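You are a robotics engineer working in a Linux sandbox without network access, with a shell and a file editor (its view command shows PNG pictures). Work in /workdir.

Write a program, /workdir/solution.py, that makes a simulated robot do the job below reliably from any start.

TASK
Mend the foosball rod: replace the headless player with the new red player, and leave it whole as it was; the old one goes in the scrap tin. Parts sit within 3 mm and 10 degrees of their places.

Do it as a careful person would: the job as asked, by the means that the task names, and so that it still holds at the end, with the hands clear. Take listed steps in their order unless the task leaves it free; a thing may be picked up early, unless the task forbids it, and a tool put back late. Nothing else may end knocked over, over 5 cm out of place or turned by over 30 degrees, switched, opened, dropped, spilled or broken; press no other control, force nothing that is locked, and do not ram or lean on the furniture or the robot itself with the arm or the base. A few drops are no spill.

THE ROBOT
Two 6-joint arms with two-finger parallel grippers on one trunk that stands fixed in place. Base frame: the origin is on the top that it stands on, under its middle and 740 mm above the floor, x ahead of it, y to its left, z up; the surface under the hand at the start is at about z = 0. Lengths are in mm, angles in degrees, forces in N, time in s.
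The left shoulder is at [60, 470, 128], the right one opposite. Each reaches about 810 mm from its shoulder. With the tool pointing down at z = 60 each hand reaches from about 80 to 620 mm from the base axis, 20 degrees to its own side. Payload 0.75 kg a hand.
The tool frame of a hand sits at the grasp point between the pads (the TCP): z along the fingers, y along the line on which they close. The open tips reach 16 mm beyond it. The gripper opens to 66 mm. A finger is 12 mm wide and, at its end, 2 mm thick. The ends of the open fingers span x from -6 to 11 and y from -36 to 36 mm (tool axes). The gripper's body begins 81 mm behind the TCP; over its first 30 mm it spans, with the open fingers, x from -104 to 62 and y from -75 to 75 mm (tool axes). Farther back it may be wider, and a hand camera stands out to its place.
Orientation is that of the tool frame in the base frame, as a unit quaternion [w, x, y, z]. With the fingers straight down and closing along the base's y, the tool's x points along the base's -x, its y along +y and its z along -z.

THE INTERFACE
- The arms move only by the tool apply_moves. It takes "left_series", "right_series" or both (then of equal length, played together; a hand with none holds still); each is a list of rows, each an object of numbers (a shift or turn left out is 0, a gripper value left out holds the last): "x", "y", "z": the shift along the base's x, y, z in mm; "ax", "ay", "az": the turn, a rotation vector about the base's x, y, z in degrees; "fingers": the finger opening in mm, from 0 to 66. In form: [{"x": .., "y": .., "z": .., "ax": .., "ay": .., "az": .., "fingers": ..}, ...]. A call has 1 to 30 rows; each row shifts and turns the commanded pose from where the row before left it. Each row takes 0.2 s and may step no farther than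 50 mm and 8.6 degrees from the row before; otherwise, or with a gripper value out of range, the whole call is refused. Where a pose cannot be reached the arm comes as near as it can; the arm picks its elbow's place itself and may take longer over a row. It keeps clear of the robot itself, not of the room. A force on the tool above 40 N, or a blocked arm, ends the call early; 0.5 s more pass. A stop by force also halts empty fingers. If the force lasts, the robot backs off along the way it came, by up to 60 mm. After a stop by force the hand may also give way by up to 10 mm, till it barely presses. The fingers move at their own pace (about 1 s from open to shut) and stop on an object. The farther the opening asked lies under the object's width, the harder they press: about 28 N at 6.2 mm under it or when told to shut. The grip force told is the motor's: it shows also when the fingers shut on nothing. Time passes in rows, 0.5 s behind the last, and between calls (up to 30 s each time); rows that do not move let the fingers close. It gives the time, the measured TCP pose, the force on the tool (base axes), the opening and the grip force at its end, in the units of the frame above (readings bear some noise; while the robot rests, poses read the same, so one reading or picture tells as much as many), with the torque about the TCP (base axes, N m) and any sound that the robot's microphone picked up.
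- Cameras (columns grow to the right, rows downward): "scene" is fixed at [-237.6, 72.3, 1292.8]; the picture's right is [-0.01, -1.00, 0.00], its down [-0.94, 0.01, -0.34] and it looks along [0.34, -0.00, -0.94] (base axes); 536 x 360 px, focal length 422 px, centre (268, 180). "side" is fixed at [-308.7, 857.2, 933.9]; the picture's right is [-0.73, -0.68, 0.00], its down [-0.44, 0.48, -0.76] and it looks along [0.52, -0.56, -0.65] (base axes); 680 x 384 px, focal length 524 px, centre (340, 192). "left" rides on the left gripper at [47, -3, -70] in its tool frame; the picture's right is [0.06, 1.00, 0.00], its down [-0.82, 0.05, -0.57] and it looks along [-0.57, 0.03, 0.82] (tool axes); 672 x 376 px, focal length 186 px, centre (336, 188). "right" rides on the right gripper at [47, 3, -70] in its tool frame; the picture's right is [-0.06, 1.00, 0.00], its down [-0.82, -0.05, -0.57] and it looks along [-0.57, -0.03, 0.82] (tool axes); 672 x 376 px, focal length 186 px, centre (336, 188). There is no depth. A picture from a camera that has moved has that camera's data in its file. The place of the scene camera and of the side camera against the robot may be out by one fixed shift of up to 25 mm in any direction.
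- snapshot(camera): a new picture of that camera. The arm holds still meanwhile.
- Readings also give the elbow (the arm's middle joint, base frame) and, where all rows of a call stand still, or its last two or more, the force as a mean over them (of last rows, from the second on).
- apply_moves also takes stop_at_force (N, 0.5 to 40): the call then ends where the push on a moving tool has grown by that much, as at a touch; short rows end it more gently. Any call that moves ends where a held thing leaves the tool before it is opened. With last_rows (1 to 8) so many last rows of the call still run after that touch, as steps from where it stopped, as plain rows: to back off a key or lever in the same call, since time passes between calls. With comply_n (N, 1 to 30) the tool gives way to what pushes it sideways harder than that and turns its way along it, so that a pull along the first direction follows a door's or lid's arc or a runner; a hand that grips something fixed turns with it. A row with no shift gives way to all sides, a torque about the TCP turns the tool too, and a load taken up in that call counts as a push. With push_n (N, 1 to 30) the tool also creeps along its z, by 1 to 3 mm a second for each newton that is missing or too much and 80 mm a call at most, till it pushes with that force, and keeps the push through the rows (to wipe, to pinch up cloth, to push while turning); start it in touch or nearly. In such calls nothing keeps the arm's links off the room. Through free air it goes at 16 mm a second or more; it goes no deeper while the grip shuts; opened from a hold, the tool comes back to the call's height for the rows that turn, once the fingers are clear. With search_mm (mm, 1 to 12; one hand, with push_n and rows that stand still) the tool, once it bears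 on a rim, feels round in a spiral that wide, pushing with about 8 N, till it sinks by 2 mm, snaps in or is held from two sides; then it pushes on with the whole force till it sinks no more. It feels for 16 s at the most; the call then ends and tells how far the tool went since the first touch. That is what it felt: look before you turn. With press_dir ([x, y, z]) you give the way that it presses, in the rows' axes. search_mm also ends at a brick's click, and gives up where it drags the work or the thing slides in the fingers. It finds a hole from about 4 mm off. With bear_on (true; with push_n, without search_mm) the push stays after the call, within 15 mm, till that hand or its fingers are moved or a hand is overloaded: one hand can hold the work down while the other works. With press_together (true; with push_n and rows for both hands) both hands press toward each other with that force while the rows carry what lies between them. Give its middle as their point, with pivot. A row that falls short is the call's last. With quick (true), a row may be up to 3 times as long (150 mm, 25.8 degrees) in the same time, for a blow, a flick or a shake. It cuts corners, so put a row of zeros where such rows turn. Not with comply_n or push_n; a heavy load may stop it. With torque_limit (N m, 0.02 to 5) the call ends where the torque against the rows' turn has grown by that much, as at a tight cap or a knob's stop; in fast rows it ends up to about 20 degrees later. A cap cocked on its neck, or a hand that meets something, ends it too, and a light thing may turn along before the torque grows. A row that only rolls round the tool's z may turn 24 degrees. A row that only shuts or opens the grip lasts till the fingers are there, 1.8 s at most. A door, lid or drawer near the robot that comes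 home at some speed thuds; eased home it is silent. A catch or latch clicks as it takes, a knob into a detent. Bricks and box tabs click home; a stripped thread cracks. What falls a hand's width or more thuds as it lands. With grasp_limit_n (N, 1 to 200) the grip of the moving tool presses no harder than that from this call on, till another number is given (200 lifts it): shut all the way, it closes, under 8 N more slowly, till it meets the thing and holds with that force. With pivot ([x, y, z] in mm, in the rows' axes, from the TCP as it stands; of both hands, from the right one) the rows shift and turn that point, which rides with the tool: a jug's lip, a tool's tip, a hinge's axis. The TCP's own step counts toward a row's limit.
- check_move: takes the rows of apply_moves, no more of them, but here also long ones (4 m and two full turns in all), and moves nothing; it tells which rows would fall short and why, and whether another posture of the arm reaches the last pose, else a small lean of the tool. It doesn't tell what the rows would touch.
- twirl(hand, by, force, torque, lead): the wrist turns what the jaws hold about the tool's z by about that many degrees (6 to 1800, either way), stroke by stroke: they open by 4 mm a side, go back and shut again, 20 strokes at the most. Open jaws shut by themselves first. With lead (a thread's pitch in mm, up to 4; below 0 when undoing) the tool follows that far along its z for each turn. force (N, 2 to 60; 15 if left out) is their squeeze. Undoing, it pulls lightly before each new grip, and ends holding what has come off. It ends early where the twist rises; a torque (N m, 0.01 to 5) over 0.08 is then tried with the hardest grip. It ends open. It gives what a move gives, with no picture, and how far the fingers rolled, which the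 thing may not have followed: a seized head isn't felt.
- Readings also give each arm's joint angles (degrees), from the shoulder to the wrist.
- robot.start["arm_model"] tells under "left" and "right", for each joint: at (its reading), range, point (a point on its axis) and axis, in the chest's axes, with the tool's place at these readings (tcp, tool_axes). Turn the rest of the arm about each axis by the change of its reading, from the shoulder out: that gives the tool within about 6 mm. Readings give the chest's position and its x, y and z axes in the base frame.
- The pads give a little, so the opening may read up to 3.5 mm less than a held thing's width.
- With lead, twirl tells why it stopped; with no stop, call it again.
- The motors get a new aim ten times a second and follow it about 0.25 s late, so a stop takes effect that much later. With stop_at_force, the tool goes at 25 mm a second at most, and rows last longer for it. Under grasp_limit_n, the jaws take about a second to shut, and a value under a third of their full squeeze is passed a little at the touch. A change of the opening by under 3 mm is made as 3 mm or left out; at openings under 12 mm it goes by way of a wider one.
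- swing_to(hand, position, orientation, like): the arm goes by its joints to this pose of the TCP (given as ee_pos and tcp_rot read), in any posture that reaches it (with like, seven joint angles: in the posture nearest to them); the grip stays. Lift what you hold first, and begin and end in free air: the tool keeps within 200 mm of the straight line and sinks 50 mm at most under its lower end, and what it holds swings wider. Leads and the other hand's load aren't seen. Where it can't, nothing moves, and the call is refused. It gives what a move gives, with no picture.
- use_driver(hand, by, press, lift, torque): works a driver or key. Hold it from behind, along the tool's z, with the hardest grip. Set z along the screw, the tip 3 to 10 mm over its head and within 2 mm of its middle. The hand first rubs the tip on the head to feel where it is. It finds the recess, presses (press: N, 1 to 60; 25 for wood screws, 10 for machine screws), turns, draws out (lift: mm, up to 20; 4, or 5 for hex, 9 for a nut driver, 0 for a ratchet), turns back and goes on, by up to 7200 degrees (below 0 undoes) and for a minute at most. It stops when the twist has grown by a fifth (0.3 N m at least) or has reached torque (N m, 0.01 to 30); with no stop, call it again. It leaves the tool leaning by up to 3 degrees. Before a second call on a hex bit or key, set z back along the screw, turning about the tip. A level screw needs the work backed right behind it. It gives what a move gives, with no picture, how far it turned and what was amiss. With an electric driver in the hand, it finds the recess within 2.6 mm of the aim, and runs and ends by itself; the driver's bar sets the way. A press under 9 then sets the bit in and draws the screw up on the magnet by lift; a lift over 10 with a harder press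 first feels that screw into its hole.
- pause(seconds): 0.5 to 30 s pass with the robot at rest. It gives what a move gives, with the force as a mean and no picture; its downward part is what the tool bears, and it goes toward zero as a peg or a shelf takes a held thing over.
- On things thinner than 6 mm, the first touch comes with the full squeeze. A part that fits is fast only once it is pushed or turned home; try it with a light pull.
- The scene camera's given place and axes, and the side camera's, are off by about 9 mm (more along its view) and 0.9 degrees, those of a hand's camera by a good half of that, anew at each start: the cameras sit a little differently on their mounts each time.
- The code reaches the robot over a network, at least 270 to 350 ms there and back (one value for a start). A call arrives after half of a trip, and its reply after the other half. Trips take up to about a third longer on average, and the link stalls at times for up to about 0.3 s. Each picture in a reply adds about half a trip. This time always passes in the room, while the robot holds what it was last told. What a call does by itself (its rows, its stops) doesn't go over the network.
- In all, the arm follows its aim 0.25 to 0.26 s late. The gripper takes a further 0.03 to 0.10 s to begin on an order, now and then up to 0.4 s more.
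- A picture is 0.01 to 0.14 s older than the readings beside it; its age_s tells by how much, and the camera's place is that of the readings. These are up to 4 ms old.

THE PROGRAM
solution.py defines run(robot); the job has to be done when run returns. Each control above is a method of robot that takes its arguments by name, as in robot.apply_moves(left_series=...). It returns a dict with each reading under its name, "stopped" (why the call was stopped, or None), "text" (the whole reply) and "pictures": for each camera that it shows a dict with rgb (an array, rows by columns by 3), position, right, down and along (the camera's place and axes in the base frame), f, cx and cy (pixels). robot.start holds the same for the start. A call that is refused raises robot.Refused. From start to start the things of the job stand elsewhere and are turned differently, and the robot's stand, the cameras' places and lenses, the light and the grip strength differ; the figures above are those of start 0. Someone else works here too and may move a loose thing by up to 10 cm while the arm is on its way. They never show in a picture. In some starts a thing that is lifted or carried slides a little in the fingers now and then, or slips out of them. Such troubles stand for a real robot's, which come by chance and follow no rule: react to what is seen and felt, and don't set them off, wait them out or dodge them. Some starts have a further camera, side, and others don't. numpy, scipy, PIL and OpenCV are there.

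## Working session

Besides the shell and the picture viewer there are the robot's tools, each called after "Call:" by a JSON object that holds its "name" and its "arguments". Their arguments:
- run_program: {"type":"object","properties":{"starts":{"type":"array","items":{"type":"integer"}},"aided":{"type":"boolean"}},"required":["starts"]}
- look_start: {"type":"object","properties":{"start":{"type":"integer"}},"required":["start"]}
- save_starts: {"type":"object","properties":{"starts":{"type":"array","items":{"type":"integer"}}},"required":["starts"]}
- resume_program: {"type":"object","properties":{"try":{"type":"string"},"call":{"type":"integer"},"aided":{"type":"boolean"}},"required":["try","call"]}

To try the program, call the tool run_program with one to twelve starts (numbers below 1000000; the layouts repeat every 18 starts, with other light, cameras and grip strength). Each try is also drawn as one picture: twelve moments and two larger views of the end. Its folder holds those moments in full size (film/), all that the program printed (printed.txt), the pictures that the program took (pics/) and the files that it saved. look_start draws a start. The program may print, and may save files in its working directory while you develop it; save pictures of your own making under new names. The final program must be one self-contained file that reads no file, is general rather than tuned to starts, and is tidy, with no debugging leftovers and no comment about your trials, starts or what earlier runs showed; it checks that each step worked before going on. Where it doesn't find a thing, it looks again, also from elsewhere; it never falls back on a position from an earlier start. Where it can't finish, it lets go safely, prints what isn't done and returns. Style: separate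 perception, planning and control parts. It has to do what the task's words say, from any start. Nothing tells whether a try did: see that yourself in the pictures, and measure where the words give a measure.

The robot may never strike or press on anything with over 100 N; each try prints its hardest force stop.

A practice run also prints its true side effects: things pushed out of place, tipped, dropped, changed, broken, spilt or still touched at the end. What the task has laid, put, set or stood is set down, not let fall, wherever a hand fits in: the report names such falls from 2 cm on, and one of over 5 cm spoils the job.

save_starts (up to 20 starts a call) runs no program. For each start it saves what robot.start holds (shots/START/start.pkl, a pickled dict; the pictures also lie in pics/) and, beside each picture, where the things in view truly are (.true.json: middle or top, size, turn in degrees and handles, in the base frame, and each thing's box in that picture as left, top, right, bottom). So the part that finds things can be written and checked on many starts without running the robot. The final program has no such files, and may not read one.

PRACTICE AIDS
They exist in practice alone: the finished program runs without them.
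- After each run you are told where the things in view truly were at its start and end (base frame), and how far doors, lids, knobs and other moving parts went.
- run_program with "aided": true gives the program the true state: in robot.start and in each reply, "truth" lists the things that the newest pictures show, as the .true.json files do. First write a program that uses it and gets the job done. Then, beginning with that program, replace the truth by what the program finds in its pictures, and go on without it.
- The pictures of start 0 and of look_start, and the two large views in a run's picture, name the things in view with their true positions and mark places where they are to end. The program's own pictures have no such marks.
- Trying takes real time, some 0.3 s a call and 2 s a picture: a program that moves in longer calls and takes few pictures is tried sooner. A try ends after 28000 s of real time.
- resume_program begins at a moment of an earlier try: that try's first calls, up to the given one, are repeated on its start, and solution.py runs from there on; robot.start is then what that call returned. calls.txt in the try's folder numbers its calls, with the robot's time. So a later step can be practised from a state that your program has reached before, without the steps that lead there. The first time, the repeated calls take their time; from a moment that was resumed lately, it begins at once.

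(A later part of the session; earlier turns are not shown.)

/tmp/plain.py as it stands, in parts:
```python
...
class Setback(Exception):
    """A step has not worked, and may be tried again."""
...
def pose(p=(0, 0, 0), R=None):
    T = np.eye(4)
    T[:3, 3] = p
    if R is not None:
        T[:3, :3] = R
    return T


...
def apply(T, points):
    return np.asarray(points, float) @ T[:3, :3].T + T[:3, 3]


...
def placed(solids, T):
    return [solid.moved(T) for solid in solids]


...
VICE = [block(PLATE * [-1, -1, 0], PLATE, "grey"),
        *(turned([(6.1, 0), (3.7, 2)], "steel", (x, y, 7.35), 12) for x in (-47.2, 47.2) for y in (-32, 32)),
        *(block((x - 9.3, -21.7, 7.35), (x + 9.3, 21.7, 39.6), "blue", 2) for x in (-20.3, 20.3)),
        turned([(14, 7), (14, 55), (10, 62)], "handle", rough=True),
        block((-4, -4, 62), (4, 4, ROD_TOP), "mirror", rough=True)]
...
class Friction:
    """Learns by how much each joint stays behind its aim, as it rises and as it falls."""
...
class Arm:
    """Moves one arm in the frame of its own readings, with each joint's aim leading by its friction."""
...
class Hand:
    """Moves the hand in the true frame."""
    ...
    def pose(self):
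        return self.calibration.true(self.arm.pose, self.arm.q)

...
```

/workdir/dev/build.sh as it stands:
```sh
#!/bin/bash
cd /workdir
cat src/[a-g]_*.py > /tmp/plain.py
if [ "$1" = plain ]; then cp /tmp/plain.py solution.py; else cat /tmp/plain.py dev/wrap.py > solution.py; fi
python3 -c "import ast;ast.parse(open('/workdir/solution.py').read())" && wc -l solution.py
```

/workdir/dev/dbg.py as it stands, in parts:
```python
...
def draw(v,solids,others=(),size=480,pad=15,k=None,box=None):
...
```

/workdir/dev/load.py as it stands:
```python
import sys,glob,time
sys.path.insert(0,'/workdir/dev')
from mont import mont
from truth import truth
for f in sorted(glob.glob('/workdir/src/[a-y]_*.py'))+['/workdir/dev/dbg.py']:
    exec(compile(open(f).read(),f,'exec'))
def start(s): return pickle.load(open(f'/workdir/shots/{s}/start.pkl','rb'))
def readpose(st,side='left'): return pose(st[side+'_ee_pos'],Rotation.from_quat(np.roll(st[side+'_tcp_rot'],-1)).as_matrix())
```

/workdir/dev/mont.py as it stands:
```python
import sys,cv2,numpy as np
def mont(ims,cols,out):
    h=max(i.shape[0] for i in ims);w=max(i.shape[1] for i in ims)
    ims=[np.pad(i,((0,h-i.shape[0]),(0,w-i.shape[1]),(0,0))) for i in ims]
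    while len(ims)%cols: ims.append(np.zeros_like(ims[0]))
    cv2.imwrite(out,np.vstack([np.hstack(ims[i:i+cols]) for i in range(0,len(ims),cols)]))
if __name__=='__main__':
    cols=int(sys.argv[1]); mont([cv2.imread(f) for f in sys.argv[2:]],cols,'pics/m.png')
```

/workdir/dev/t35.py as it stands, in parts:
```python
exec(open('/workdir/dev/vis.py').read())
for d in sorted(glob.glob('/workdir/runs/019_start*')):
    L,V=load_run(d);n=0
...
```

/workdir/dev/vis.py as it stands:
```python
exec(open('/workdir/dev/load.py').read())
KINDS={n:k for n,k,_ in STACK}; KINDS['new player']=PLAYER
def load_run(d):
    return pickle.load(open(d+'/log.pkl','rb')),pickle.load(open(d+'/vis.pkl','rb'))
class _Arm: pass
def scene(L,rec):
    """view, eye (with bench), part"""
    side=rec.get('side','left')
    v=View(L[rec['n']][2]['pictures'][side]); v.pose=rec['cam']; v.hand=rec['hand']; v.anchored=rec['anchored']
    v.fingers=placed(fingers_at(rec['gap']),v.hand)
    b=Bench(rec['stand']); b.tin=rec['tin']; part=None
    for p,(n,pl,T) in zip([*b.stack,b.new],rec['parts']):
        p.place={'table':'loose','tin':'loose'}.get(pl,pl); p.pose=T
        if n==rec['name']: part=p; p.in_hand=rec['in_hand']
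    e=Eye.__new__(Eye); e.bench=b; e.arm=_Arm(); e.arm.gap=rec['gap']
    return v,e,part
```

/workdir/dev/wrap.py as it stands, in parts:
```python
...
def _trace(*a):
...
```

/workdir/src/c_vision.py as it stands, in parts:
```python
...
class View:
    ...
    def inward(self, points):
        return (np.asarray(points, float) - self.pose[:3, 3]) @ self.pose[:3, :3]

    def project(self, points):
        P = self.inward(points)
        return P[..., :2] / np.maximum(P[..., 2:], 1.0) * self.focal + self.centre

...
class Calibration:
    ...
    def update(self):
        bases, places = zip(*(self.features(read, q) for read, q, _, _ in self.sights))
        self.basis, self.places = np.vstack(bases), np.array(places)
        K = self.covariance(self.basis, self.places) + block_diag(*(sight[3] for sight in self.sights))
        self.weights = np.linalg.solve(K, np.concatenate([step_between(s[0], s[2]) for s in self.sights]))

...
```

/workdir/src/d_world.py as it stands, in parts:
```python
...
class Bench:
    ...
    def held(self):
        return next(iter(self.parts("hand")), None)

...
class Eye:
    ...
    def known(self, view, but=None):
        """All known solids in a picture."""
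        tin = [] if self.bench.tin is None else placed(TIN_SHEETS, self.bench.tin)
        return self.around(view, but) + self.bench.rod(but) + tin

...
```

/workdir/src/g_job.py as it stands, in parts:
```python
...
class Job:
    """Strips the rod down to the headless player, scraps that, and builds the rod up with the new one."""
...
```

```bash
cd /workdir; for r in 016_start3 017_start3 019_start3; do echo == $r; grep -B3 -A1 -E "STOPPED|TEXT" runs/$r/trace.txt | grep -v -E "anchor|^--|^left_tcp|press" | cut -c1-170 | head -24; done; ls -d runs/01[5-9]*|tr '\n' ' '
```

```text
== 016_start3
[ 17   49.3 c   18] fingers< 0 -> 20.0 at [133.1  93.6 248.3] F [  3.3 -16.    7.4]
[ 18   49.3 c   18] see_held< True in_hand [ 0.1 -0.1 21.1] slant 0.3 pose [133.3  93.9 227. ] yaw -90.4 tilt 0.1 q 0.85 sc 0.95 body 0.96 shown 1.00
[ 18   49.3 c   18] park> ==== left end cap hand [133.3  93.9 227. ] yaw -90.4 tilt 0.1
[ 19   52.0 c   18] TEXT heard: pop
[ 19   52.0 c   18] move< goal [133.3  93.7 283.7] miss [-0.3  0.9 -1.1] rot [ 0.2  0.3 -0.1] F [ -2.8  15.5 -12.2] gap 20.0
[141  288.0 c   39] move< goal [260.5  60.   82.1] miss [ 3.1 -1.5  1.4] rot [-1.3 -0.4  0.3] F [-0.9  2.  -8.9] gap 18.3
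[142  288.0 c   39] see_held< True in_hand [ 0.  -0.1 26.9] slant 0.9 pose [263.5  57.8  56.8] yaw -50.9 tilt 1.1 q 0.91 sc 0.91 body 0.91 shown 1.00
[142  288.0 c   39] thread> ==== left new player hand [263.5  57.8  56.8] yaw -50.9 tilt 1.1
[143  291.6 c   40] STOPPED time_s: 291.6
left_ee_pos: [227.1, 93.5, 269.6]
right_ee_pos: [306.6, -461.8, 331.8]
right_tcp_rot: [-0.028, 0.004, 1.0, -0.008]
right_wrist
[143  291.6 c   40] TEXT heard: thud, thud
[143  291.6 c   40] travel! Setback the arm stopped: stopped in row 6 (left hand): the held thing left the tool; the commanded pose is now the measured one
== 017_start3
[ 17   49.0 c   17] fingers< 0 -> 20.0 at [133.3  93.6 248.8] F [  2.7 -10.    1.1]
[ 18   49.0 c   17] see_held< True in_hand [-0.2 -0.1 21.3] slant 0.7 pose [133.3  93.8 227.4] yaw -90.5 tilt 0.4 q 0.84 sc 0.95 body 0.96 shown 1.00
[ 18   49.0 c   17] park> ==== left end cap hand [133.3  93.8 227.4] yaw -90.5 tilt 0.4
[ 19   51.8 c   17] TEXT heard: pop
[ 19   51.8 c   17] move< goal [133.4  93.9 283.8] miss [-0.   0.1 -1.5] rot [ 0.4  0.2 -0. ] F [ -2.1  14.4 -11.2] gap 20.0
[117  249.6 c   35] move< goal [234.7 -10.3  81.6] miss [ 0.4 -0.4 -1.3] rot [-0.4  0.4  0. ] F [-1.1  0.5 -7.9] gap 18.3
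[118  249.6 c   35] see_held< True in_hand [ 0.1 -0.1 26.6] slant 1.2 pose [234.4 -11.2  53.3] yaw 148.3 tilt 1.0 q 0.81 sc 0.89 body 0.89 shown 0.93
[119  254.1 c   36] STOPPED time_s: 254.1
left_ee_pos: [290.7, 486.0, 324.9]
== 019_start3
[ 18   46.9 c   14] fingers< 0 -> 20.0 at [133.5  93.7 247.9] F [  3.4 -16.1   6.7]
[ 19   46.9 c   14] see_held< True in_hand [-0.3 -0.1 20.8] slant 0.1 pose [133.4  93.5 226.9] yaw -90.3 tilt 0.2 q 0.85 sc 0.93 body 0.96 shown 1.00
[ 19   46.9 c   14] park> ==== left end cap hand [133.4  93.5 226.9] yaw -90.3 tilt 0.2
[ 20   49.6 c   14] TEXT heard: pop
[ 20   49.6 c   14] move< goal [133.4  93.7 283.4] miss [-0.3  1.2 -3. ] rot [ 0.8  0.3 -0. ] F [ -2.7  13.  -11.3] gap 20.0
[ 67  140.7 c   22] fingers< 0 -> 16.8 at [132.9  95.8 182. ] F [-0.3  1.2  3.5]
[ 68  140.7 c   22] see_held< True in_hand [-1.8 -0.  23.8] slant 0.1 pose [133.   94.3 158.1] yaw -90.5 tilt 0.1 q 0.74 sc 0.76 body 0.78 shown 0.79
[ 68  140.7 c   22] park> ==== left upper spacer hand [133.   94.3 158.1] yaw -90.5 tilt 0.1
[ 69  144.0 c   22] STOPPED time_s: 144.0
left_ee_pos: [148.4, 99.0, 251.2]
[ 79  160.1 c   23] fingers< 0 -> 16.5 at [133.1  94.5 179.9] F [ 1.2 -4.7  6.5]
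[ 80  160.1 c   23] see_held< True in_hand [-0.5 -0.  21.4] slant 0.2 pose [133.4  94.1 158.3] yaw -89.8 tilt 0.2 q 0.72 sc 0.75 body 0.75 shown 0.76
[ 80  160.1 c   23] park> ==== left upper spacer hand [133.4  94.1 158.3] yaw -89.8 tilt 0.2
[ 81  163.1 c   23] STOPPED time_s: 163.1
left_ee_pos: [148.4, 96.6, 233.1]
[284  512.9 c   45] move< goal [133.5  93.9 275.5] miss [-0.9 -0.9  0.2] rot [-0.1  0.4 -0.3] F [  2.7 -17.7  10.6] gap 8.1
[285  514.3 c   45] move< goal [133.5  93.9 269.5] miss [ 0.2 -0.6  0.8] rot [-0.1  0.4 -0. ] F [  2.8 -18.2   9.6] gap 8.1
[286  515.9 c   45] move< goal [133.5  93.9 265.5] miss [ 0.4 -0.3  0.4] rot [ 0.1 -0.4 -0.3] F [  2.6 -16.    6.9] gap 8.1
[294  526.0 c   45] TEXT heard: snap
runs/015_start3 runs/015_start7 runs/016_start3 runs/016_start7 runs/017_start0 runs/017_start1 runs/017_start10 runs/017_start11 runs/017_start12 runs/017_start2 runs/017_start3 runs/017_start4 runs/017_start5 runs/017_start6 runs/017_start8 runs/017_start9 runs/018_start12 runs/019_start0 runs/019_start1 runs/019_start10 runs/019_start11 runs/019_start12 runs/019_start13 runs/019_start14 runs/019_start15 runs/019_start16 runs/019_start3 runs/019_start6 runs/019_start8 
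```

```bash
cd /workdir; cat > dev/extra.py <<'EOF'
_DR = {}
_job_init = Job.__init__
def _job_init2(s, robot):
    rng = np.random.default_rng(int(robot.start["pictures"]["left"]["rgb"].sum()) + 1)
    _DR.update(rng=rng, n=0, at=set(rng.choice(13, 3, replace=False).tolist()))
    _job_init(s, robot)
Job.__init__ = _job_init2
_travel = Hand.travel
def _travel2(s, goal, fingers=None):
    if s.bench.held():
        if _DR["n"] in _DR["at"]:
            _DR["now"] = s.bench.held().name
        _DR["n"] += 1
    try:
        return _travel(s, goal, fingers)
    finally:
        _DR.pop("now", None)
Hand.travel = _travel2
_send = Arm.send
def _send2(s, aims, fingers=None, rest=0, **options):
    if "now" in _DR and len(aims) > 3:
        name, k = _DR.pop("now"), int(_DR["rng"].integers(1, len(aims) - 2))
        _send(s, aims[:k])
        _send(s, aims[k:k + 2], fingers=s.gap + 10, rest=1)
        _send(s, [], fingers=0, rest=3)
        print("DROP", name, s.pose[:3, 3].round())
        _trace("==== DROP", name, s.pose[:3, 3])
        s.friction = Friction()
        raise Setback("DROPPED")
    return _send(s, aims, fingers, rest, **options)
Arm.send = _send2
EOF
dev/build.sh
```

```text
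2100 solution.py
```

Call:
{"name": "run_program", "arguments": {"starts": [59,1000,1001,1002,1003,1004,1005,1006,1007,1008], "aided": true}}

```text
start 59: the program ran to its end; ended at 636 s after 331 calls; force stops 0; side effects: none; picture: runs/025_start59/film.png
truly, at the start (base frame, mm): rubber buffer middle [240.0, 100.0, 69.0], turned -90.0 degrees; red player middle [240.0, 112.0, 90.0], turned -90.0 degrees; white spacer middle [240.0, 100.0, 117.0], turned -90.0 degrees; red player middle [276.0, 203.0, 14.0], turned 30.0 degrees; red player middle [240.0, 112.0, 197.0], turned -90.0 degrees; rubber buffer middle [240.0, 101.0, 219.0], turned -90.0 degrees; yellow end cap middle [240.0, 100.0, 238.0], turned -90.0 degrees; headless player middle [240.0, 122.0, 144.0], turned -90.0 degrees; foot scrap top [290.0, -170.0, 4.0], turned -90.0 degrees; foosball rod leaflet middle [589.0, 520.0, 133.0], turned -110.0 degrees; yellow dip pot middle [150.0, -300.0, 19.0], turned -83.0 degrees; scrap tin middle [290.0, -170.0, 14.0], turned -90.0 degrees
truly, at the end (base frame, mm): rubber buffer middle [240.0, 100.0, 69.0], turned -90.0 degrees; red player middle [240.0, 112.0, 90.0], turned -90.0 degrees; white spacer middle [240.0, 100.0, 117.0], turned -90.0 degrees; red player middle [240.0, 112.0, 144.0], turned -90.0 degrees; white spacer middle [240.0, 101.0, 171.0], turned -92.0 degrees; red player middle [240.0, 112.0, 197.0], turned -89.0 degrees; rubber buffer middle [240.0, 100.0, 219.0], turned 68.0 degrees; yellow end cap middle [240.0, 100.0, 238.0], turned -89.0 degrees; headless player middle [291.0, -170.0, 18.0], turned -98.0 degrees; foot scrap top [290.0, -170.0, 4.0], turned -90.0 degrees; foosball rod leaflet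 middle [589.0, 520.0, 133.0], turned -110.0 degrees; yellow dip pot middle [150.0, -300.0, 19.0], turned -83.0 degrees; scrap tin middle [290.0, -170.0, 14.0], turned -90.0 degrees
DROP upper buffer [319. 134. 232.]
Trying again to take the upper buffer off, as DROPPED.
DROP upper buffer [323. 308.  87.]
Trying again to take the upper buffer off, as DROPPED.
DROP upper buffer [147. 229.  74.]
Trying again to take the upper buffer off, as DROPPED.
robot time 636.0 calls 331 cpu 97

start 1000: the program ran to its end; ended at 871 s after 379 calls; force stops 0; side effects: none; picture: runs/025_start1000/film.png
truly, at the start (base frame, mm): rubber buffer middle [140.0, 100.0, 69.0], turned -90.0 degrees; red player middle [140.0, 112.0, 90.0], turned -90.0 degrees; white spacer middle [140.0, 100.0, 117.0], turned -90.0 degrees; red player middle [260.0, 50.0, 14.0], turned 36.0 degrees; white spacer middle [140.0, 100.0, 171.0], turned -90.0 degrees; red player middle [140.0, 112.0, 197.0], turned -90.0 degrees; rubber buffer middle [140.0, 101.0, 219.0], turned -90.0 degrees; yellow end cap middle [140.0, 100.0, 238.0], turned -90.0 degrees; headless player middle [140.0, 122.0, 144.0], turned -90.0 degrees; foot scrap top [190.0, -170.0, 4.0], turned -90.0 degrees; stripped foosball game middle [550.0, -320.0, 50.0], turned -94.0 degrees; foosball rod leaflet middle [468.0, 518.0, 133.0], turned -110.0 degrees; yellow dip pot middle [50.0, -300.0, 19.0], turned -83.0 degrees
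truly, at the end (base frame, mm): rubber buffer middle [140.0, 100.0, 69.0], turned -90.0 degrees; red player middle [140.0, 112.0, 90.0], turned -90.0 degrees; white spacer middle [140.0, 100.0, 117.0], turned -90.0 degrees; red player middle [140.0, 112.0, 144.0], turned -90.0 degrees; white spacer middle [140.0, 101.0, 171.0], turned -90.0 degrees; red player middle [140.0, 112.0, 197.0], turned -90.0 degrees; rubber buffer middle [140.0, 100.0, 219.0], turned -161.0 degrees; yellow end cap middle [146.0, 8.0, 12.0], turned 42.0 degrees; headless player middle [197.0, -169.0, 13.0], turned -83.0 degrees; foot scrap top [197.0, -169.0, 4.0], turned -89.0 degrees; foosball rod leaflet middle [468.0, 518.0, 133.0], turned -110.0 degrees; stripped foosball game middle [550.0, -320.0, 50.0], turned -94.0 degrees; yellow dip pot middle [50.0, -300.0, 19.0], turned -83.0 degrees; scrap tin middle [197.0, -169.0, 14.0], turned -89.0 degrees
DROP headless player [249. -11. 130.]
Trying again to put the headless player in the tin, as DROPPED.
DROP upper buffer [261. 153. 174.]
Trying again to put the upper buffer on, as DROPPED.
DROP end cap [181. 111. 288.]
Trying again to put the end cap on, as DROPPED.
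Trying again to put the end cap on, as it is not where it was.
Trying again to put the end cap on, as it is not where it was.
Trying again to put the end cap on, as it is not where it was.
Trying again to put the end cap on, as it is not where it was.
Trying again to put the end cap on, as it is not where it was.
Trying again to put the end cap on, as it is not where it was.
Trying again to put the end cap on, as it is not where it was.
Trying again to put the end cap on, as it is not where it was.
Trying again to put the end cap on, as it is not where it was.
Trying again to put the end cap on, as it is not where it was.
Trying again to put the end cap on, as it is not where it was.
Trying again to put the end cap on, as it is not where it was.
Trying again to put the end cap on, as it is not where it was.
Stopped, as the tries to put the end cap on keep failing. Not done: put the end cap on; press the cap home; check the rod.
robot time 871.2 calls 379 cpu 180

start 1001: the program ran to its end; ended at 661 s after 355 calls; force stops 0; side effects: none; picture: runs/025_start1001/film.png
truly, at the start (base frame, mm): red player middle [240.0, 212.0, 90.0], turned -90.0 degrees; white spacer middle [240.0, 200.0, 117.0], turned -90.0 degrees; red player middle [301.0, 310.0, 14.0], turned -106.0 degrees; white spacer middle [240.0, 200.0, 171.0], turned -90.0 degrees; red player middle [240.0, 212.0, 197.0], turned -90.0 degrees; rubber buffer middle [240.0, 201.0, 219.0], turned -90.0 degrees; yellow end cap middle [240.0, 200.0, 238.0], turned -90.0 degrees; headless player middle [240.0, 222.0, 144.0], turned -90.0 degrees; foot scrap top [290.0, -70.0, 4.0], turned -90.0 degrees; yellow dip pot middle [150.0, -200.0, 19.0], turned -83.0 degrees
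truly, at the end (base frame, mm): rubber buffer middle [240.0, 200.0, 69.0], turned -90.0 degrees; red player middle [240.0, 212.0, 90.0], turned -90.0 degrees; white spacer middle [240.0, 200.0, 117.0], turned -90.0 degrees; red player middle [240.0, 212.0, 144.0], turned -90.0 degrees; white spacer middle [240.0, 200.0, 171.0], turned -91.0 degrees; red player middle [240.0, 212.0, 197.0], turned -90.0 degrees; rubber buffer middle [240.0, 200.0, 219.0], turned 48.0 degrees; yellow end cap middle [240.0, 200.0, 238.0], turned -83.0 degrees; headless player middle [291.0, -69.0, 18.0], turned -93.0 degrees; foot scrap top [290.0, -70.0, 4.0], turned -90.0 degrees; yellow dip pot middle [150.0, -200.0, 19.0], turned -83.0 degrees
DROP upper buffer [347. 228.  96.]
Trying again to take the upper buffer off, as DROPPED.
DROP top player [268. 271. 292.]
Trying again to put the top player on, as DROPPED.
DROP top player [341. 405.  97.]
Trying again to put the top player on, as DROPPED.
Trying again to put the top player on, as it is not where it was.
robot time 660.5 calls 355 cpu 110

start 1002: the program ran to its end; ended at 596 s after 325 calls; force stops 0; side effects: none; picture: runs/025_start1002/film.png
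truly, at the start (base frame, mm): red player middle [140.0, 112.0, 90.0], turned -90.0 degrees; white spacer middle [140.0, 100.0, 117.0], turned -90.0 degrees; red player middle [103.0, 311.0, 14.0], turned 38.0 degrees; white spacer middle [140.0, 100.0, 171.0], turned -90.0 degrees; red player middle [140.0, 112.0, 197.0], turned -90.0 degrees; rubber buffer middle [140.0, 101.0, 219.0], turned -90.0 degrees; yellow end cap middle [140.0, 100.0, 238.0], turned -90.0 degrees; headless player middle [140.0, 122.0, 144.0], turned -90.0 degrees; foot scrap top [190.0, -170.0, 4.0], turned -90.0 degrees; stripped foosball game middle [550.0, -320.0, 50.0], turned -94.0 degrees; yellow dip pot middle [50.0, -300.0, 19.0], turned -83.0 degrees
truly, at the end (base frame, mm): red player middle [140.0, 112.0, 90.0], turned -90.0 degrees; white spacer middle [140.0, 100.0, 117.0], turned -90.0 degrees; red player middle [140.0, 112.0, 144.0], turned -90.0 degrees; white spacer middle [141.0, 100.0, 171.0], turned -176.0 degrees; red player middle [140.0, 112.0, 197.0], turned -90.0 degrees; rubber buffer middle [141.0, 101.0, 219.0], turned -90.0 degrees; yellow end cap middle [140.0, 100.0, 238.0], turned -86.0 degrees; headless player middle [191.0, -168.0, 18.0], turned 84.0 degrees; foot scrap top [190.0, -170.0, 4.0], turned -90.0 degrees; foosball rod leaflet middle [499.0, 551.0, 133.0], turned -80.0 degrees; stripped foosball game middle [550.0, -320.0, 50.0], turned -94.0 degrees; yellow dip pot middle [50.0, -300.0, 19.0], turned -83.0 degrees; scrap tin middle [190.0, -170.0, 14.0], turned -90.0 degrees
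DROP headless player [268.  11. 105.]
Trying again to put the headless player in the tin, as DROPPED.
DROP headless player [223. -97. 150.]
Trying again to put the headless player in the tin, as DROPPED.
DROP headless player [ 203. -167.  159.]
Trying again to put the headless player in the tin, as DROPPED.
robot time 596.0 calls 325 cpu 81

start 1003: the program ran to its end; ended at 378 s after 159 calls; force stops 0; side effects: none; picture: runs/025_start1003/film.png
truly, at the start (base frame, mm): red player middle [240.0, 212.0, 90.0], turned -90.0 degrees; white spacer middle [240.0, 200.0, 117.0], turned -90.0 degrees; red player middle [50.0, 291.0, 14.0], turned -69.0 degrees; white spacer middle [240.0, 200.0, 171.0], turned -90.0 degrees; red player middle [240.0, 212.0, 197.0], turned -90.0 degrees; rubber buffer middle [240.0, 201.0, 219.0], turned -90.0 degrees; yellow end cap middle [240.0, 200.0, 238.0], turned -90.0 degrees; headless player middle [240.0, 222.0, 144.0], turned -90.0 degrees; foot scrap top [290.0, -70.0, 4.0], turned -90.0 degrees; yellow dip pot middle [150.0, -200.0, 19.0], turned -83.0 degrees
truly, at the end (base frame, mm): red player middle [240.0, 212.0, 90.0], turned -90.0 degrees; white spacer middle [240.0, 200.0, 117.0], turned -90.0 degrees; red player middle [50.0, 291.0, 14.0], turned -69.0 degrees; white spacer middle [140.0, 224.0, 13.0], turned -129.0 degrees; red player middle [391.0, 338.0, 14.0], turned -90.0 degrees; rubber buffer middle [138.0, 125.0, 7.0], turned -139.0 degrees; yellow end cap middle [342.0, 228.0, 11.0], turned 0.0 degrees; headless player middle [95.0, 38.0, 9.0], turned -82.0 degrees; foot scrap top [290.0, -70.0, 4.0], turned -90.0 degrees; foosball rod leaflet middle [574.0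, 556.0, 133.0], turned -86.0 degrees; yellow dip pot middle [150.0, -200.0, 19.0], turned -83.0 degrees
DROP end cap [346. 244. 222.]
Trying again to take the end cap off, as DROPPED.
DROP headless player [169. 154. 312.]
Trying again to put the headless player in the tin, as DROPPED.
Trying again to put the headless player in the tin, as it is not where it was.
Stopped, as no hand has room to take the headless player. Not done: put the headless player in the tin; put the new player on; put the upper spacer on; put the top player on; put the upper buffer on; put the end cap on; press the cap home; check the rod.
robot time 377.4 calls 159 cpu 81

start 1004: the program ran to its end; ended at 191 s after 82 calls; force stops 0; side effects: none; picture: runs/025_start1004/film.png
truly, at the start (base frame, mm): rubber buffer middle [240.0, 200.0, 69.0], turned -90.0 degrees; red player middle [240.0, 212.0, 90.0], turned -90.0 degrees; white spacer middle [240.0, 200.0, 117.0], turned -90.0 degrees; red player middle [411.0, 429.0, 14.0], turned -76.0 degrees; white spacer middle [240.0, 200.0, 171.0], turned -90.0 degrees; red player middle [240.0, 212.0, 197.0], turned -90.0 degrees; rubber buffer middle [240.0, 201.0, 219.0], turned -90.0 degrees; yellow end cap middle [240.0, 200.0, 238.0], turned -90.0 degrees; headless player middle [240.0, 222.0, 144.0], turned -90.0 degrees; foot scrap top [290.0, -70.0, 4.0], turned -90.0 degrees; yellow dip pot middle [150.0, -200.0, 19.0], turned -83.0 degrees
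truly, at the end (base frame, mm): rubber buffer middle [240.0, 200.0, 69.0], turned -90.0 degrees; red player middle [240.0, 212.0, 90.0], turned -90.0 degrees; white spacer middle [240.0, 200.0, 117.0], turned -90.0 degrees; red player middle [411.0, 429.0, 14.0], turned -76.0 degrees; white spacer middle [241.0, 200.0, 171.0], turned -93.0 degrees; red player middle [181.0, 260.0, 10.0], turned -100.0 degrees; rubber buffer middle [139.0, 127.0, 7.0], turned -100.0 degrees; yellow end cap middle [340.0, 247.0, 11.0], turned -30.0 degrees; headless player middle [241.0, 222.0, 143.0], turned -91.0 degrees; foot scrap top [290.0, -70.0, 4.0], turned -90.0 degrees; foosball rod leaflet middle [591.0, 529.0, 133.0], turned -82.0 degrees; yellow dip pot middle [150.0, -200.0, 19.0], turned -83.0 degrees
DROP upper buffer [160. 129. 154.]
Trying again to take the upper buffer off, as DROPPED.
DROP top player [254. 263. 307.]
Trying again to take the top player off, as DROPPED.
Stopped, as no hand has room to take the top player. Not done: take the top player off; take the upper spacer off; put the headless player in the tin; put the new player on; put the upper spacer on; put the top player on; put the upper buffer on; put the end cap on; press the cap home; check the rod.
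robot time 190.6 calls 82 cpu 57

start 1005: the program ran to its end; ended at 688 s after 365 calls; force stops 0; side effects: none; picture: runs/025_start1005/film.png
truly, at the start (base frame, mm): rubber buffer middle [140.0, 100.0, 69.0], turned -90.0 degrees; red player middle [140.0, 112.0, 90.0], turned -90.0 degrees; white spacer middle [140.0, 100.0, 117.0], turned -90.0 degrees; red player middle [114.0, 255.0, 14.0], turned -50.0 degrees; white spacer middle [140.0, 100.0, 171.0], turned -90.0 degrees; red player middle [140.0, 112.0, 197.0], turned -90.0 degrees; rubber buffer middle [140.0, 101.0, 219.0], turned -90.0 degrees; yellow end cap middle [140.0, 100.0, 238.0], turned -90.0 degrees; headless player middle [140.0, 122.0, 144.0], turned -90.0 degrees; foot scrap top [190.0, -170.0, 4.0], turned -90.0 degrees; stripped foosball game middle [550.0, -320.0, 50.0], turned -94.0 degrees; yellow dip pot middle [50.0, -300.0, 19.0], turned -83.0 degrees
truly, at the end (base frame, mm): rubber buffer middle [140.0, 100.0, 69.0], turned -90.0 degrees; red player middle [140.0, 112.0, 90.0], turned -90.0 degrees; white spacer middle [140.0, 100.0, 117.0], turned -90.0 degrees; red player middle [140.0, 112.0, 144.0], turned -90.0 degrees; white spacer middle [140.0, 100.0, 171.0], turned 155.0 degrees; red player middle [140.0, 112.0, 197.0], turned -90.0 degrees; rubber buffer middle [140.0, 101.0, 219.0], turned -22.0 degrees; yellow end cap middle [140.0, 100.0, 238.0], turned -112.0 degrees; headless player middle [190.0, -172.0, 18.0], turned -99.0 degrees; foot scrap top [190.0, -170.0, 4.0], turned -90.0 degrees; foosball rod leaflet middle [537.0, 524.0, 133.0], turned -89.0 degrees; yellow dip pot middle [50.0, -300.0, 19.0], turned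 -83.0 degrees; stripped foosball game middle [550.0, -320.0, 50.0], turned -94.0 degrees; scrap tin middle [190.0, -170.0, 14.0], turned -90.0 degrees
DROP top player [ 46. 177. 102.]
Trying again to take the top player off, as DROPPED.
Trying again to put the headless player in the tin, as it is not where it was.
DROP upper buffer [302. 181. 168.]
Trying again to put the upper buffer on, as DROPPED.
DROP upper buffer [192. 150. 268.]
Trying again to put the upper buffer on, as DROPPED.
Trying again to put the end cap on, as it is not where it was.
robot time 687.9 calls 365 cpu 95

start 1006: the program ran to its end; ended at 575 s after 224 calls; force stops 0; side effects: foot broken was dropped, not set down; picture: runs/025_start1006/film.png
truly, at the start (base frame, mm): rubber buffer middle [190.0, 150.0, 69.0], turned -90.0 degrees; red player middle [190.0, 162.0, 90.0], turned -90.0 degrees; white spacer middle [190.0, 150.0, 117.0], turned -90.0 degrees; red player middle [243.0, 29.0, 14.0], turned 78.0 degrees; white spacer middle [190.0, 150.0, 171.0], turned -90.0 degrees; red player middle [190.0, 162.0, 197.0], turned -90.0 degrees; rubber buffer middle [190.0, 151.0, 219.0], turned -90.0 degrees; yellow end cap middle [190.0, 150.0, 238.0], turned -90.0 degrees; headless player middle [190.0, 172.0, 144.0], turned -90.0 degrees; foot scrap top [240.0, -120.0, 4.0], turned -90.0 degrees; yellow dip pot middle [100.0, -250.0, 19.0], turned -83.0 degrees
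truly, at the end (base frame, mm): rubber buffer middle [190.0, 150.0, 69.0], turned -90.0 degrees; red player middle [190.0, 162.0, 90.0], turned -90.0 degrees; white spacer middle [190.0, 150.0, 117.0], turned -90.0 degrees; red player middle [243.0, 29.0, 14.0], turned 78.0 degrees; white spacer middle [90.0, 124.0, 13.0], turned -28.0 degrees; red player middle [365.0, 286.0, 14.0], turned -90.0 degrees; rubber buffer middle [291.0, 199.0, 7.0], turned -31.0 degrees; yellow end cap middle [6.0, 200.0, 11.0], turned -178.0 degrees; headless player middle [241.0, -113.0, 18.0], turned -103.0 degrees; foot scrap top [240.0, -120.0, 4.0], turned -90.0 degrees; foosball rod leaflet middle [589.0, 623.0, 133.0], turned -77.0 degrees; yellow dip pot middle [100.0, -250.0, 19.0], turned -83.0 degrees
DROP end cap [238. 200. 281.]
Trying again to take the end cap off, as DROPPED.
Trying again to take the end cap off, as the arm stopped: it gets no farther.
DROP headless player [ 238. -137.   92.]
Trying again to put the headless player in the tin, as DROPPED.
Stopped, as the headless player is nowhere to be seen. Not done: put the headless player in the tin; put the new player on; put the upper spacer on; put the top player on; put the upper buffer on; put the end cap on; press the cap home; check the rod.
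robot time 575.3 calls 224 cpu 156

start 1007: the program ran to its end; ended at 741 s after 366 calls; force stops 0; side effects: none; picture: runs/025_start1007/film.png
truly, at the start (base frame, mm): rubber buffer middle [240.0, 200.0, 69.0], turned -90.0 degrees; red player middle [240.0, 212.0, 90.0], turned -90.0 degrees; white spacer middle [240.0, 200.0, 117.0], turned -90.0 degrees; red player middle [215.0, 297.0, 14.0], turned -25.0 degrees; white spacer middle [240.0, 200.0, 171.0], turned -90.0 degrees; red player middle [240.0, 212.0, 197.0], turned -90.0 degrees; rubber buffer middle [240.0, 201.0, 219.0], turned -90.0 degrees; yellow end cap middle [240.0, 200.0, 238.0], turned -90.0 degrees; headless player middle [240.0, 222.0, 144.0], turned -90.0 degrees; foot scrap top [290.0, -70.0, 4.0], turned -90.0 degrees; yellow dip pot middle [150.0, -200.0, 19.0], turned -83.0 degrees
truly, at the end (base frame, mm): rubber buffer middle [240.0, 200.0, 69.0], turned -90.0 degrees; red player middle [240.0, 212.0, 90.0], turned -90.0 degrees; white spacer middle [240.0, 200.0, 117.0], turned -90.0 degrees; red player middle [240.0, 212.0, 144.0], turned -90.0 degrees; white spacer middle [264.0, 450.0, 8.0], turned -179.0 degrees; red player middle [363.0, 215.0, 14.0], turned -90.0 degrees; rubber buffer middle [137.0, 145.0, 7.0], turned -150.0 degrees; yellow end cap middle [364.0, 301.0, 11.0], turned 100.0 degrees; headless player middle [290.0, -70.0, 18.0], turned -89.0 degrees; foot scrap top [290.0, -70.0, 4.0], turned -90.0 degrees; foosball rod leaflet middle [615.0, 533.0, 133.0], turned -107.0 degrees; yellow dip pot middle [150.0, -200.0, 19.0], turned -83.0 degrees
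DROP end cap [347. 250. 154.]
Trying again to take the end cap off, as DROPPED.
DROP upper spacer [371. 345.  92.]
Trying again to put the upper spacer on, as DROPPED.
DROP upper spacer [307. 458.  72.]
Trying again to put the upper spacer on, as DROPPED.
Trying again to put the upper spacer on, as it is not where it was.
Trying again to put the upper spacer on, as it is not where it was.
Trying again to put the upper spacer on, as it is not where it was.
Trying again to put the upper spacer on, as it is not where it was.
Trying again to put the upper spacer on, as it is not where it was.
Trying again to put the upper spacer on, as it is not where it was.
Trying again to put the upper spacer on, as it is not where it was.
Trying again to put the upper spacer on, as it is not where it was.
Trying again to put the upper spacer on, as it is not where it was.
Trying again to put the upper spacer on, as it is not where it was.
Trying again to put the upper spacer on, as it is not where it was.
Trying again to put the upper spacer on, as it is not where it was.
Stopped, as the tries to put the upper spacer on keep failing. Not done: put the upper spacer on; put the top player on; put the upper buffer on; put the end cap on; press the cap home; check the rod.
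robot time 741.2 calls 366 cpu 136

start 1008: the program ran to its end; ended at 708 s after 374 calls; force stops 0; side effects: none; picture: runs/025_start1008/film.png
truly, at the start (base frame, mm): rubber buffer middle [140.0, 100.0, 69.0], turned -90.0 degrees; red player middle [140.0, 112.0, 90.0], turned -90.0 degrees; white spacer middle [140.0, 100.0, 117.0], turned -90.0 degrees; red player middle [145.0, 238.0, 14.0], turned 155.0 degrees; white spacer middle [140.0, 100.0, 171.0], turned -90.0 degrees; red player middle [140.0, 112.0, 197.0], turned -90.0 degrees; rubber buffer middle [140.0, 101.0, 219.0], turned -90.0 degrees; yellow end cap middle [140.0, 100.0, 238.0], turned -90.0 degrees; headless player middle [140.0, 122.0, 144.0], turned -90.0 degrees; foot scrap top [190.0, -170.0, 4.0], turned -90.0 degrees; stripped foosball game middle [550.0, -320.0, 50.0], turned -94.0 degrees; foosball rod leaflet middle [451.0, 542.0, 133.0], turned -97.0 degrees; yellow dip pot middle [50.0, -300.0, 19.0], turned -83.0 degrees; scrap tin middle [190.0, -170.0, 14.0], turned -90.0 degrees
truly, at the end (base frame, mm): rubber buffer middle [140.0, 100.0, 69.0], turned -90.0 degrees; red player middle [140.0, 112.0, 90.0], turned -90.0 degrees; white spacer middle [140.0, 101.0, 117.0], turned -95.0 degrees; red player middle [140.0, 112.0, 197.0], turned -90.0 degrees; white spacer middle [140.0, 100.0, 171.0], turned -46.0 degrees; red player middle [140.0, 112.0, 144.0], turned -90.0 degrees; rubber buffer middle [139.0, 101.0, 219.0], turned -90.0 degrees; yellow end cap middle [140.0, 100.0, 238.0], turned -87.0 degrees; headless player middle [188.0, -169.0, 18.0], turned -103.0 degrees; foot scrap top [190.0, -170.0, 4.0], turned -90.0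 degrees; foosball rod leaflet middle [451.0, 542.0, 133.0], turned -97.0 degrees; yellow dip pot middle [50.0, -300.0, 19.0], turned -83.0 degrees; stripped foosball game middle [550.0, -320.0, 50.0], turned -94.0 degrees
DROP upper spacer [236.  66.  83.]
Trying again to take the upper spacer off, as DROPPED.
DROP new player [137. 170. 286.]
Trying again to put the new player on, as DROPPED.
DROP new player [185. 214. 122.]
Trying again to put the new player on, as DROPPED.
Trying again to put the new player on, as it is not where it was.
Trying again to put the top player on, as it is not where it was.
robot time 708.0 calls 374 cpu 113
```

```bash
cd /workdir; grep -A32 "DROP end cap" runs/025_start1000/trace.txt | grep -v anchor | cut -c1-200; echo; grep -A45 "DROP upper spacer" runs/025_start1007/trace.txt | grep -v -E "anchor|move<" | tail -50 | cut -c1-200; cat dev/t33.py dev/pic.py
```

```text
[266  527.4 c   80] ==== DROP end cap [181.  110.6 288. ]
[266  527.4 c   80] travel! Setback DROPPED
[266  527.4 c   80] thread! Setback DROPPED
[266  527.4 c   80] fit! Setback DROPPED
[266  527.4 c   80] recover> ==== left
[268  530.7 c   80] fingers< 42.7 -> 42.6 at [180.8 116.8 290.2] F [-0.3  3.7 -0.9]
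[268  530.7 c   80] find> ==== left end cap None [181.  116.1 270. ] yaw -65.2 tilt 0.2
[269  533.0 c   80] travel< goal [142.8 130.4 290. ] y-98 l0 r0 miss [-1.7  1.6  2.4] rot [-0.3  0.1 -0.2] F [  3.9 -14.6   7.9] gap 65.7
[270  533.0 c   80] see_on_rod< False [181.  116.1 270. ] yaw -65.2 tilt 0.2 q 0.06 sc 0.00 body 0.00 shown 1.00
[270  533.0 c   80] see_on_rod< False [181.  116.1 270. ] yaw -65.2 tilt 0.2 q 0.06 sc 0.00 body 0.00 shown 1.00
[270  533.0 c   80] see_anywhere< True [  58.2 -293.6   -0.2] yaw -65.2 tilt 0.0 q 0.61 sc 0.57 body 0.72 shown 1.00
[271  538.3 c   80] travel< goal [290.1 469.9 323. ] y0 l0 r0 miss [-4.9  3.   3.7] rot [ 0.2 -0.2  0.3] F [10.2 -0.3  6.8] gap 65.7
[271  538.3 c   80] examine> ==== right end cap loose [  58.2 -293.6   -0.2] yaw -65.2 tilt 0.0
[272  542.3 c   81] travel< goal [  58.5 -323.6  130. ] y91 l0 r0 miss [-0.4  0.1  3.6] rot [ 1.  -0.2  0.2] F [1.9 7.5 3.5] gap 66.0
[273  542.3 c   82] see_anywhere< True [148.6  15.7  -0.4] yaw -65.2 tilt 0.0 q 0.00 sc 0.32 body 0.35 shown 0.69
[274  546.9 c   82] travel< goal [  84.3 -308.3  130. ] y151 l0 r0 miss [-2.2  0.5  1.8] rot [-0.   0.7  0.1] F [-3.1 -7.1 -3.6] gap 66.0
[275  546.9 c   82] see_anywhere< False [148.6  15.7  -0.4] yaw -65.2 tilt 0.0 q 0.17 sc 0.17 body 0.30 shown 1.00
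[276  553.6 c   82] travel< goal [ 290.1 -470.1  323. ] y0 l0 r0 miss [ 1.2 -0.2  0.7] rot [-0.2 -0.1  0.2] F [-8.6  0.7 -9.2] gap 66.0
[276  553.6 c   82] examine> ==== left end cap loose [148.6  15.7  -0.4] yaw -65.2 tilt 0.0
[277  560.6 c   84] travel< goal [142.8  45.1 230. ] y-79 l0 r0 miss [-1.6  0.5 -1.7] rot [-0.2 -0.2  0.2] F [ 0.3 -1.1  5.4] gap 65.7
[278  560.6 c   86] see_anywhere< True [144.3   7.7   0.5] yaw -65.2 tilt 0.0 q 0.25 sc 0.19 body 0.19 shown 1.00
[278  560.6 c   86] take> ==== left end cap loose [144.3   7.7   0.5] yaw -65.2 tilt 0.0 grip [141.7   6.1  22.1] y30 l15 r0 gap 43
[279  576.2 c   93] travel< goal [130.4  -0.3  70.5] y30 l15 r0 miss [-2.8 -0.9 -1.2] rot [ 0.5 -0.7  0. ] F [  2.3 -19.6  -1.3] gap 42.6
[280  576.2 c   94] see_in_place< False [144.3   7.7   0.5] yaw -65.2 tilt 0.0 q 0.39 sc 0.67 body 0.81 shown 1.00
[280  576.2 c   94] take! Setback it is not where it was
[280  576.2 c   94] recover> ==== left
[282  579.7 c   94] fingers< 42.7 -> 42.6 at [127.6  -0.7  69.6] F [  0.7 -16.   -2.3]
[282  579.7 c   94] find> ==== left end cap None [144.3   7.7   0.5] yaw -65.2 tilt 0.0
[283  585.5 c   94] travel< goal [139.   37.2 220. ] y-80 l0 r0 miss [-3.3 -1.5  0.2] rot [-0.6  0.6 -0.2] F [  2.7 -19.1   6. ] gap 65.7

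[189  391.6 c   83] find> ==== left upper spacer None [384.2 341.5  69.3] yaw -91.5 tilt 0.4
[190  394.9 c   83] travel< goal [356.3 352.6 220. ] y-22 l0 r0 miss [-2.7  3.8  5.9] rot [-0.2 -0.3  0.2] F [ 0.6 -2.2 -8.4] gap 65.9
[191  394.9 c   84] see_anywhere< True [299.9 385.4   9.6] yaw 161.5 tilt 90.0 q 1.00 sc 0.96 body 1.00 shown 1.00
[191  394.9 c   84] examine> ==== left upper spacer loose [299.9 385.4   9.6] yaw 161.5 tilt 90.0
[192  398.2 c   84] travel< goal [284.5 394.  130. ] y-19 l0 r0 miss [-2.6  3.2  2.8] rot [-0.4 -0.4  0.1] F [11.4 -4.5  2.1] gap 65.9
[193  398.2 c   85] see_anywhere< True [300.2 386.2   9.5] yaw -152.4 tilt 90.0 q 0.94 sc 0.90 body 0.92 shown 1.00
[193  398.2 c   85] take> ==== left upper spacer loose [300.2 386.2   9.5] yaw -152.4 tilt 90.0 grip [305.8 385.7  18.9] y-5 l38 r0 gap 40
[194  402.8 c   85] travel< goal [267.8 388.8  67.6] y-5 l38 r0 miss [-1.9  0.2  5.1] rot [-0.7 -0.9 -0.4] F [10.2 -8.   0.8] gap 40.0
[195  402.8 c   85] see_in_place< True [299.7 385.2   9.4] yaw -151.9 tilt 90.0 q 0.94 sc 0.94 body 0.95 shown 1.00
[197  405.7 c   86] see_in_place< True [298.2 385.2   9.6] yaw -152.8 tilt 90.0 q 0.95 sc 0.96 body 0.96 shown 1.00
[199  408.3 c   86] see_in_place< True [298.2 385.1   8.8] yaw -152.8 tilt 90.0 q 0.82 sc 0.88 body 0.88 shown 1.00
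[200  410.8 c   86] fingers< 0 -> 15.9 at [302.8 383.3  18.5] F [-7.7  0.9  1.6]
[201  410.8 c   86] see_held< True in_hand [-11.1  -0.   20.8] slant 52.5 pose [324.2 381.1   8.8] yaw -70.9 tilt 89.9 q 0.81 sc 0.89 body 0.90 shown 1.00
[201  410.8 c   86] fit> ==== left upper spacer hand [324.2 381.1   8.8] yaw -70.9 tilt 89.9
[203  413.5 c   86] see_held< True in_hand [-11.3  -0.   21.1] slant 52.0 pose [279.7 387.   63.2] yaw 161.3 tilt 89.0 q 0.79 sc 0.76 body 0.91 shown 1.00
[203  413.5 c   86] park> ==== left upper spacer hand [279.7 387.   63.2] yaw 161.3 tilt 89.0
[204  413.5 c   86] see_held< True in_hand [-11.3  -0.   21.2] slant 51.8 pose [279.9 386.9  63.4] yaw 164.3 tilt 88.8 q 0.75 sc 0.76 body 0.91 shown 1.00
[207  422.5 c   88] ==== DROP upper spacer [307.2 457.5  72.4]
[207  422.5 c   88] travel! Setback DROPPED
[207  422.5 c   88] park! Setback DROPPED
[207  422.5 c   88] fit! Setback DROPPED
[207  422.5 c   88] recover> ==== left
[209  425.8 c   88] fingers< 40.0 -> 40.0 at [318.4 458.5  73.9] F [-3.7  0.2 -0.1]
[209  425.8 c   88] find> ==== left upper spacer None [325.5 461.8  51.2] yaw -91.9 tilt 37.8
[210  429.9 c   88] travel< goal [291.2 456.8 220. ] y-3 l0 r0 miss [-4.3  3.7  8.1] rot [-0.  -1.2 -0. ] F [ 0.5  1.3 -7. ] gap 65.9
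[211  429.9 c   89] see_anywhere< True [276.4 438.3   9.7] yaw -109.5 tilt 90.0 q 0.00 sc 0.59 body 0.60 shown 1.00
[211  429.9 c   89] examine> ==== left upper spacer loose [276.4 438.3   9.7] yaw -109.5 tilt 90.0
[212  433.7 c   89] travel< goal [246.7 453.8 130. ] y-5 l0 r0 miss [-3.3 -0.3  1.4] rot [-0.8 -0.2  0.2] F [11.   0.5  3.2] gap 65.9
[213  433.7 c   90] see_anywhere< True [277.6 437.9   9.6] yaw 98.4 tilt 90.0 q 0.00 sc 0.46 body 0.51 shown 0.89
[213  433.7 c   90] take> ==== left upper spacer loose [277.6 437.9   9.6] yaw 98.4 tilt 90.0 grip [277.8 459.4  18.1] y-91 l45 r0 gap 40
[214  440.2 c   91] travel< goal [278.3 507.6  66.3] y-91 l45 r0 miss [-1.7  2.5  1. ] rot [-0.6  0.7 -0.3] F [-4.8 -4.9  1.6] gap 40.0
[215  440.2 c   91] see_in_place< True [277.1 439.9   8.9] yaw 98.7 tilt 90.0 q 0.73 sc 0.85 body 0.85 shown 1.00
[217  443.2 c   91] see_in_place< False [277.1 439.9   8.9] yaw 98.7 tilt 90.0 q 0.55 sc 0.68 body 0.68 shown 1.00
[217  443.2 c   91] misses< False
[219  446.2 c   92] see_in_place< False [277.1 439.9   8.9] yaw 98.7 tilt 90.0 q 0.50 sc 0.45 body 0.47 shown 1.00
[219  446.2 c   92] misses< True
[219  446.2 c   92] take! Setback it is not where it was
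[219  446.2 c   92] recover> ==== left
[221  449.8 c   92] fingers< 40.0 -> 40.0 at [274.8 461.1  17.5] F [-1.2  2.7  5.4]
[222  451.8 c   92] find> ==== left upper spacer None [277.1 439.9   8.9] yaw 98.7 tilt 90.0
[223  456.4 c   92] travel< goal [247.3 455.2 220. ] y-5 l0 r0 miss [-0.2  0.1  0.8] rot [-0.4  0.  -0.4] F [ 3.3  1.7 -6.8] gap 65.9
[224  456.4 c   93] see_anywhere< True [277.1 438.2   9.4] yaw -100.6 tilt 90.0 q 0.02 sc 0.55 body 0.60 shown 1.00
[224  456.4 c   93] examine> ==== left upper spacer loose [277.1 438.2   9.4] yaw -100.6 tilt 90.0
[225  460.3 c   93] travel< goal [247.3 453.8 130. ] y-5 l0 r0 miss [ 0.8 -0.2  2.3] rot [-0.5 -0.6 -0.1] F [-0.8  1.8  7.3] gap 65.9
[226  460.3 c   94] see_anywhere< True [277.5 438.2   9.7] yaw -91.4 tilt 90.0 q 1.00 sc 0.94 body 1.00 shown 1.00
[226  460.3 c   94] take> ==== left upper spacer loose [277.5 438.2   9.7] yaw -91.4 tilt 90.0 grip [277.5 459.7  18.2] y-90 l45 r-0 gap 40
[227  466.1 c   94] travel< goal [277.5 507.8  66.3] y-90 l45 r-0 miss [-0.7  0.2 -0.3] rot [-0.5  0.2 -0.2] F [-4.3 -5.6 -1.5] gap 40.0
[228  466.1 c   95] see_in_place< True [277.  439.9   8.7] yaw -91.9 tilt 90.0 q 0.83 sc 0.85 body 0.85 shown 1.00
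[230  469.2 c   95] see_in_place< False [277.  439.9   8.7] yaw -91.9 tilt 90.0 q 0.57 sc 0.66 body 0.66 shown 1.00
[230  469.2 c   95] misses< False
exec(open('/workdir/dev/vis.py').read())
ims=[]
for d in sys.argv[1:]:
    L,V=load_run(d)
    for rec in V:
        if rec['what']=='see_anywhere' and rec['name']!='new player' and len(ims)<24:
            v,e,p=scene(L,rec);t=time.time()
            S=spot_parts(v,p.kind,e.known(v,p),e.bench.ground)
            print(d[-7:],rec['n'],p.name,f'{time.time()-t:.1f}s old',rec['ok'],rec['after'][:3,3],[f'{apply(s.pose,p.kind.middle)} y{heading(s.pose[:3,0]):.0f} up{s.pose[2,:3]} low{apply(s.pose,p.kind.corners)[:,2].min():.1f} q{s.quality:.2f} m{s.merit:.2f}' for s in S])
            for s in S[:1]:
                im=draw(v,placed(p.kind.solids,s.pose),e.known(v,p),size=240);cv2.putText(im,f'{d[-2:]} {rec["n"]}',(4,16),0,.55,(0,255,0),2);ims.append(im)
mont(ims,8,'/workdir/pics/m.png')
"""python3 dev/pic.py RUN cols n[:x0,y0,x1,y1] ... -> pics/m.png"""
import sys,pickle,cv2,numpy as np
sys.path.insert(0,'/workdir/dev')
from mont import mont
L=pickle.load(open(sys.argv[1]+'/log.pkl','rb'));ims=[]
for a in sys.argv[3:]:
    n,*box=a.split(':');im=next(iter(L[int(n)][2]['pictures'].values()))['rgb'][...,::-1].copy()
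    if box:
        x0,y0,x1,y1=map(int,box[0].split(','));im=im[y0:y1,x0:x1];k=672/im.shape[1];im=cv2.resize(im,None,fx=k,fy=k,interpolation=cv2.INTER_CUBIC)
    cv2.putText(im,n,(4,16),0,.55,(0,255,0),2);ims.append(im)
mont(ims,int(sys.argv[2]),'/workdir/pics/m.png')
```

```bash
cd /workdir; export OMP_NUM_THREADS=1 OPENBLAS_NUM_THREADS=1; cat > dev/ov.py <<'EOF'
"""python3 dev/ov.py cols RUN:n[:box]... overlays of the recorded 'after' pose -> pics/m.png"""
exec(open('/workdir/dev/vis.py').read())
ims=[];cache={}
for a in sys.argv[2:]:
    d,n=a.split(':'); d=glob.glob('/workdir/runs/'+d)[0]
    L,V=cache.setdefault(d,None) or load_run(d); cache[d]=(L,V)
    rec=[r for r in V if r['n']==int(n) and r['name']][-1]; v,e,p=scene(L,rec)
    c=v.project(apply(rec['after'],p.kind.middle)); r=max(28,int(v.focal*(32 if p.kind.round else 70)/v.inward(apply(rec['after'],p.kind.middle))[2]))
    box=np.clip(np.r_[c-r,c+r],0,[672,376]*2).astype(int)
    raw=draw(v,[VICE[-1]],box=box,size=300,k=150/r); im=draw(v,placed(p.kind.solids,rec['after']),e.known(v,p),box=box,k=150/r)
    cv2.putText(im,a[-8:],(4,16),0,.55,(0,255,0),2); ims+=[raw,im]
mont(ims,int(sys.argv[1]),'/workdir/pics/m.png')
EOF
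python3 dev/ov.py 4 025_start1000:278 025_start1000:280 025_start1007:213 025_start1007:215 025_start1007:217 025_start1007:219
```

```text
(no output)
```

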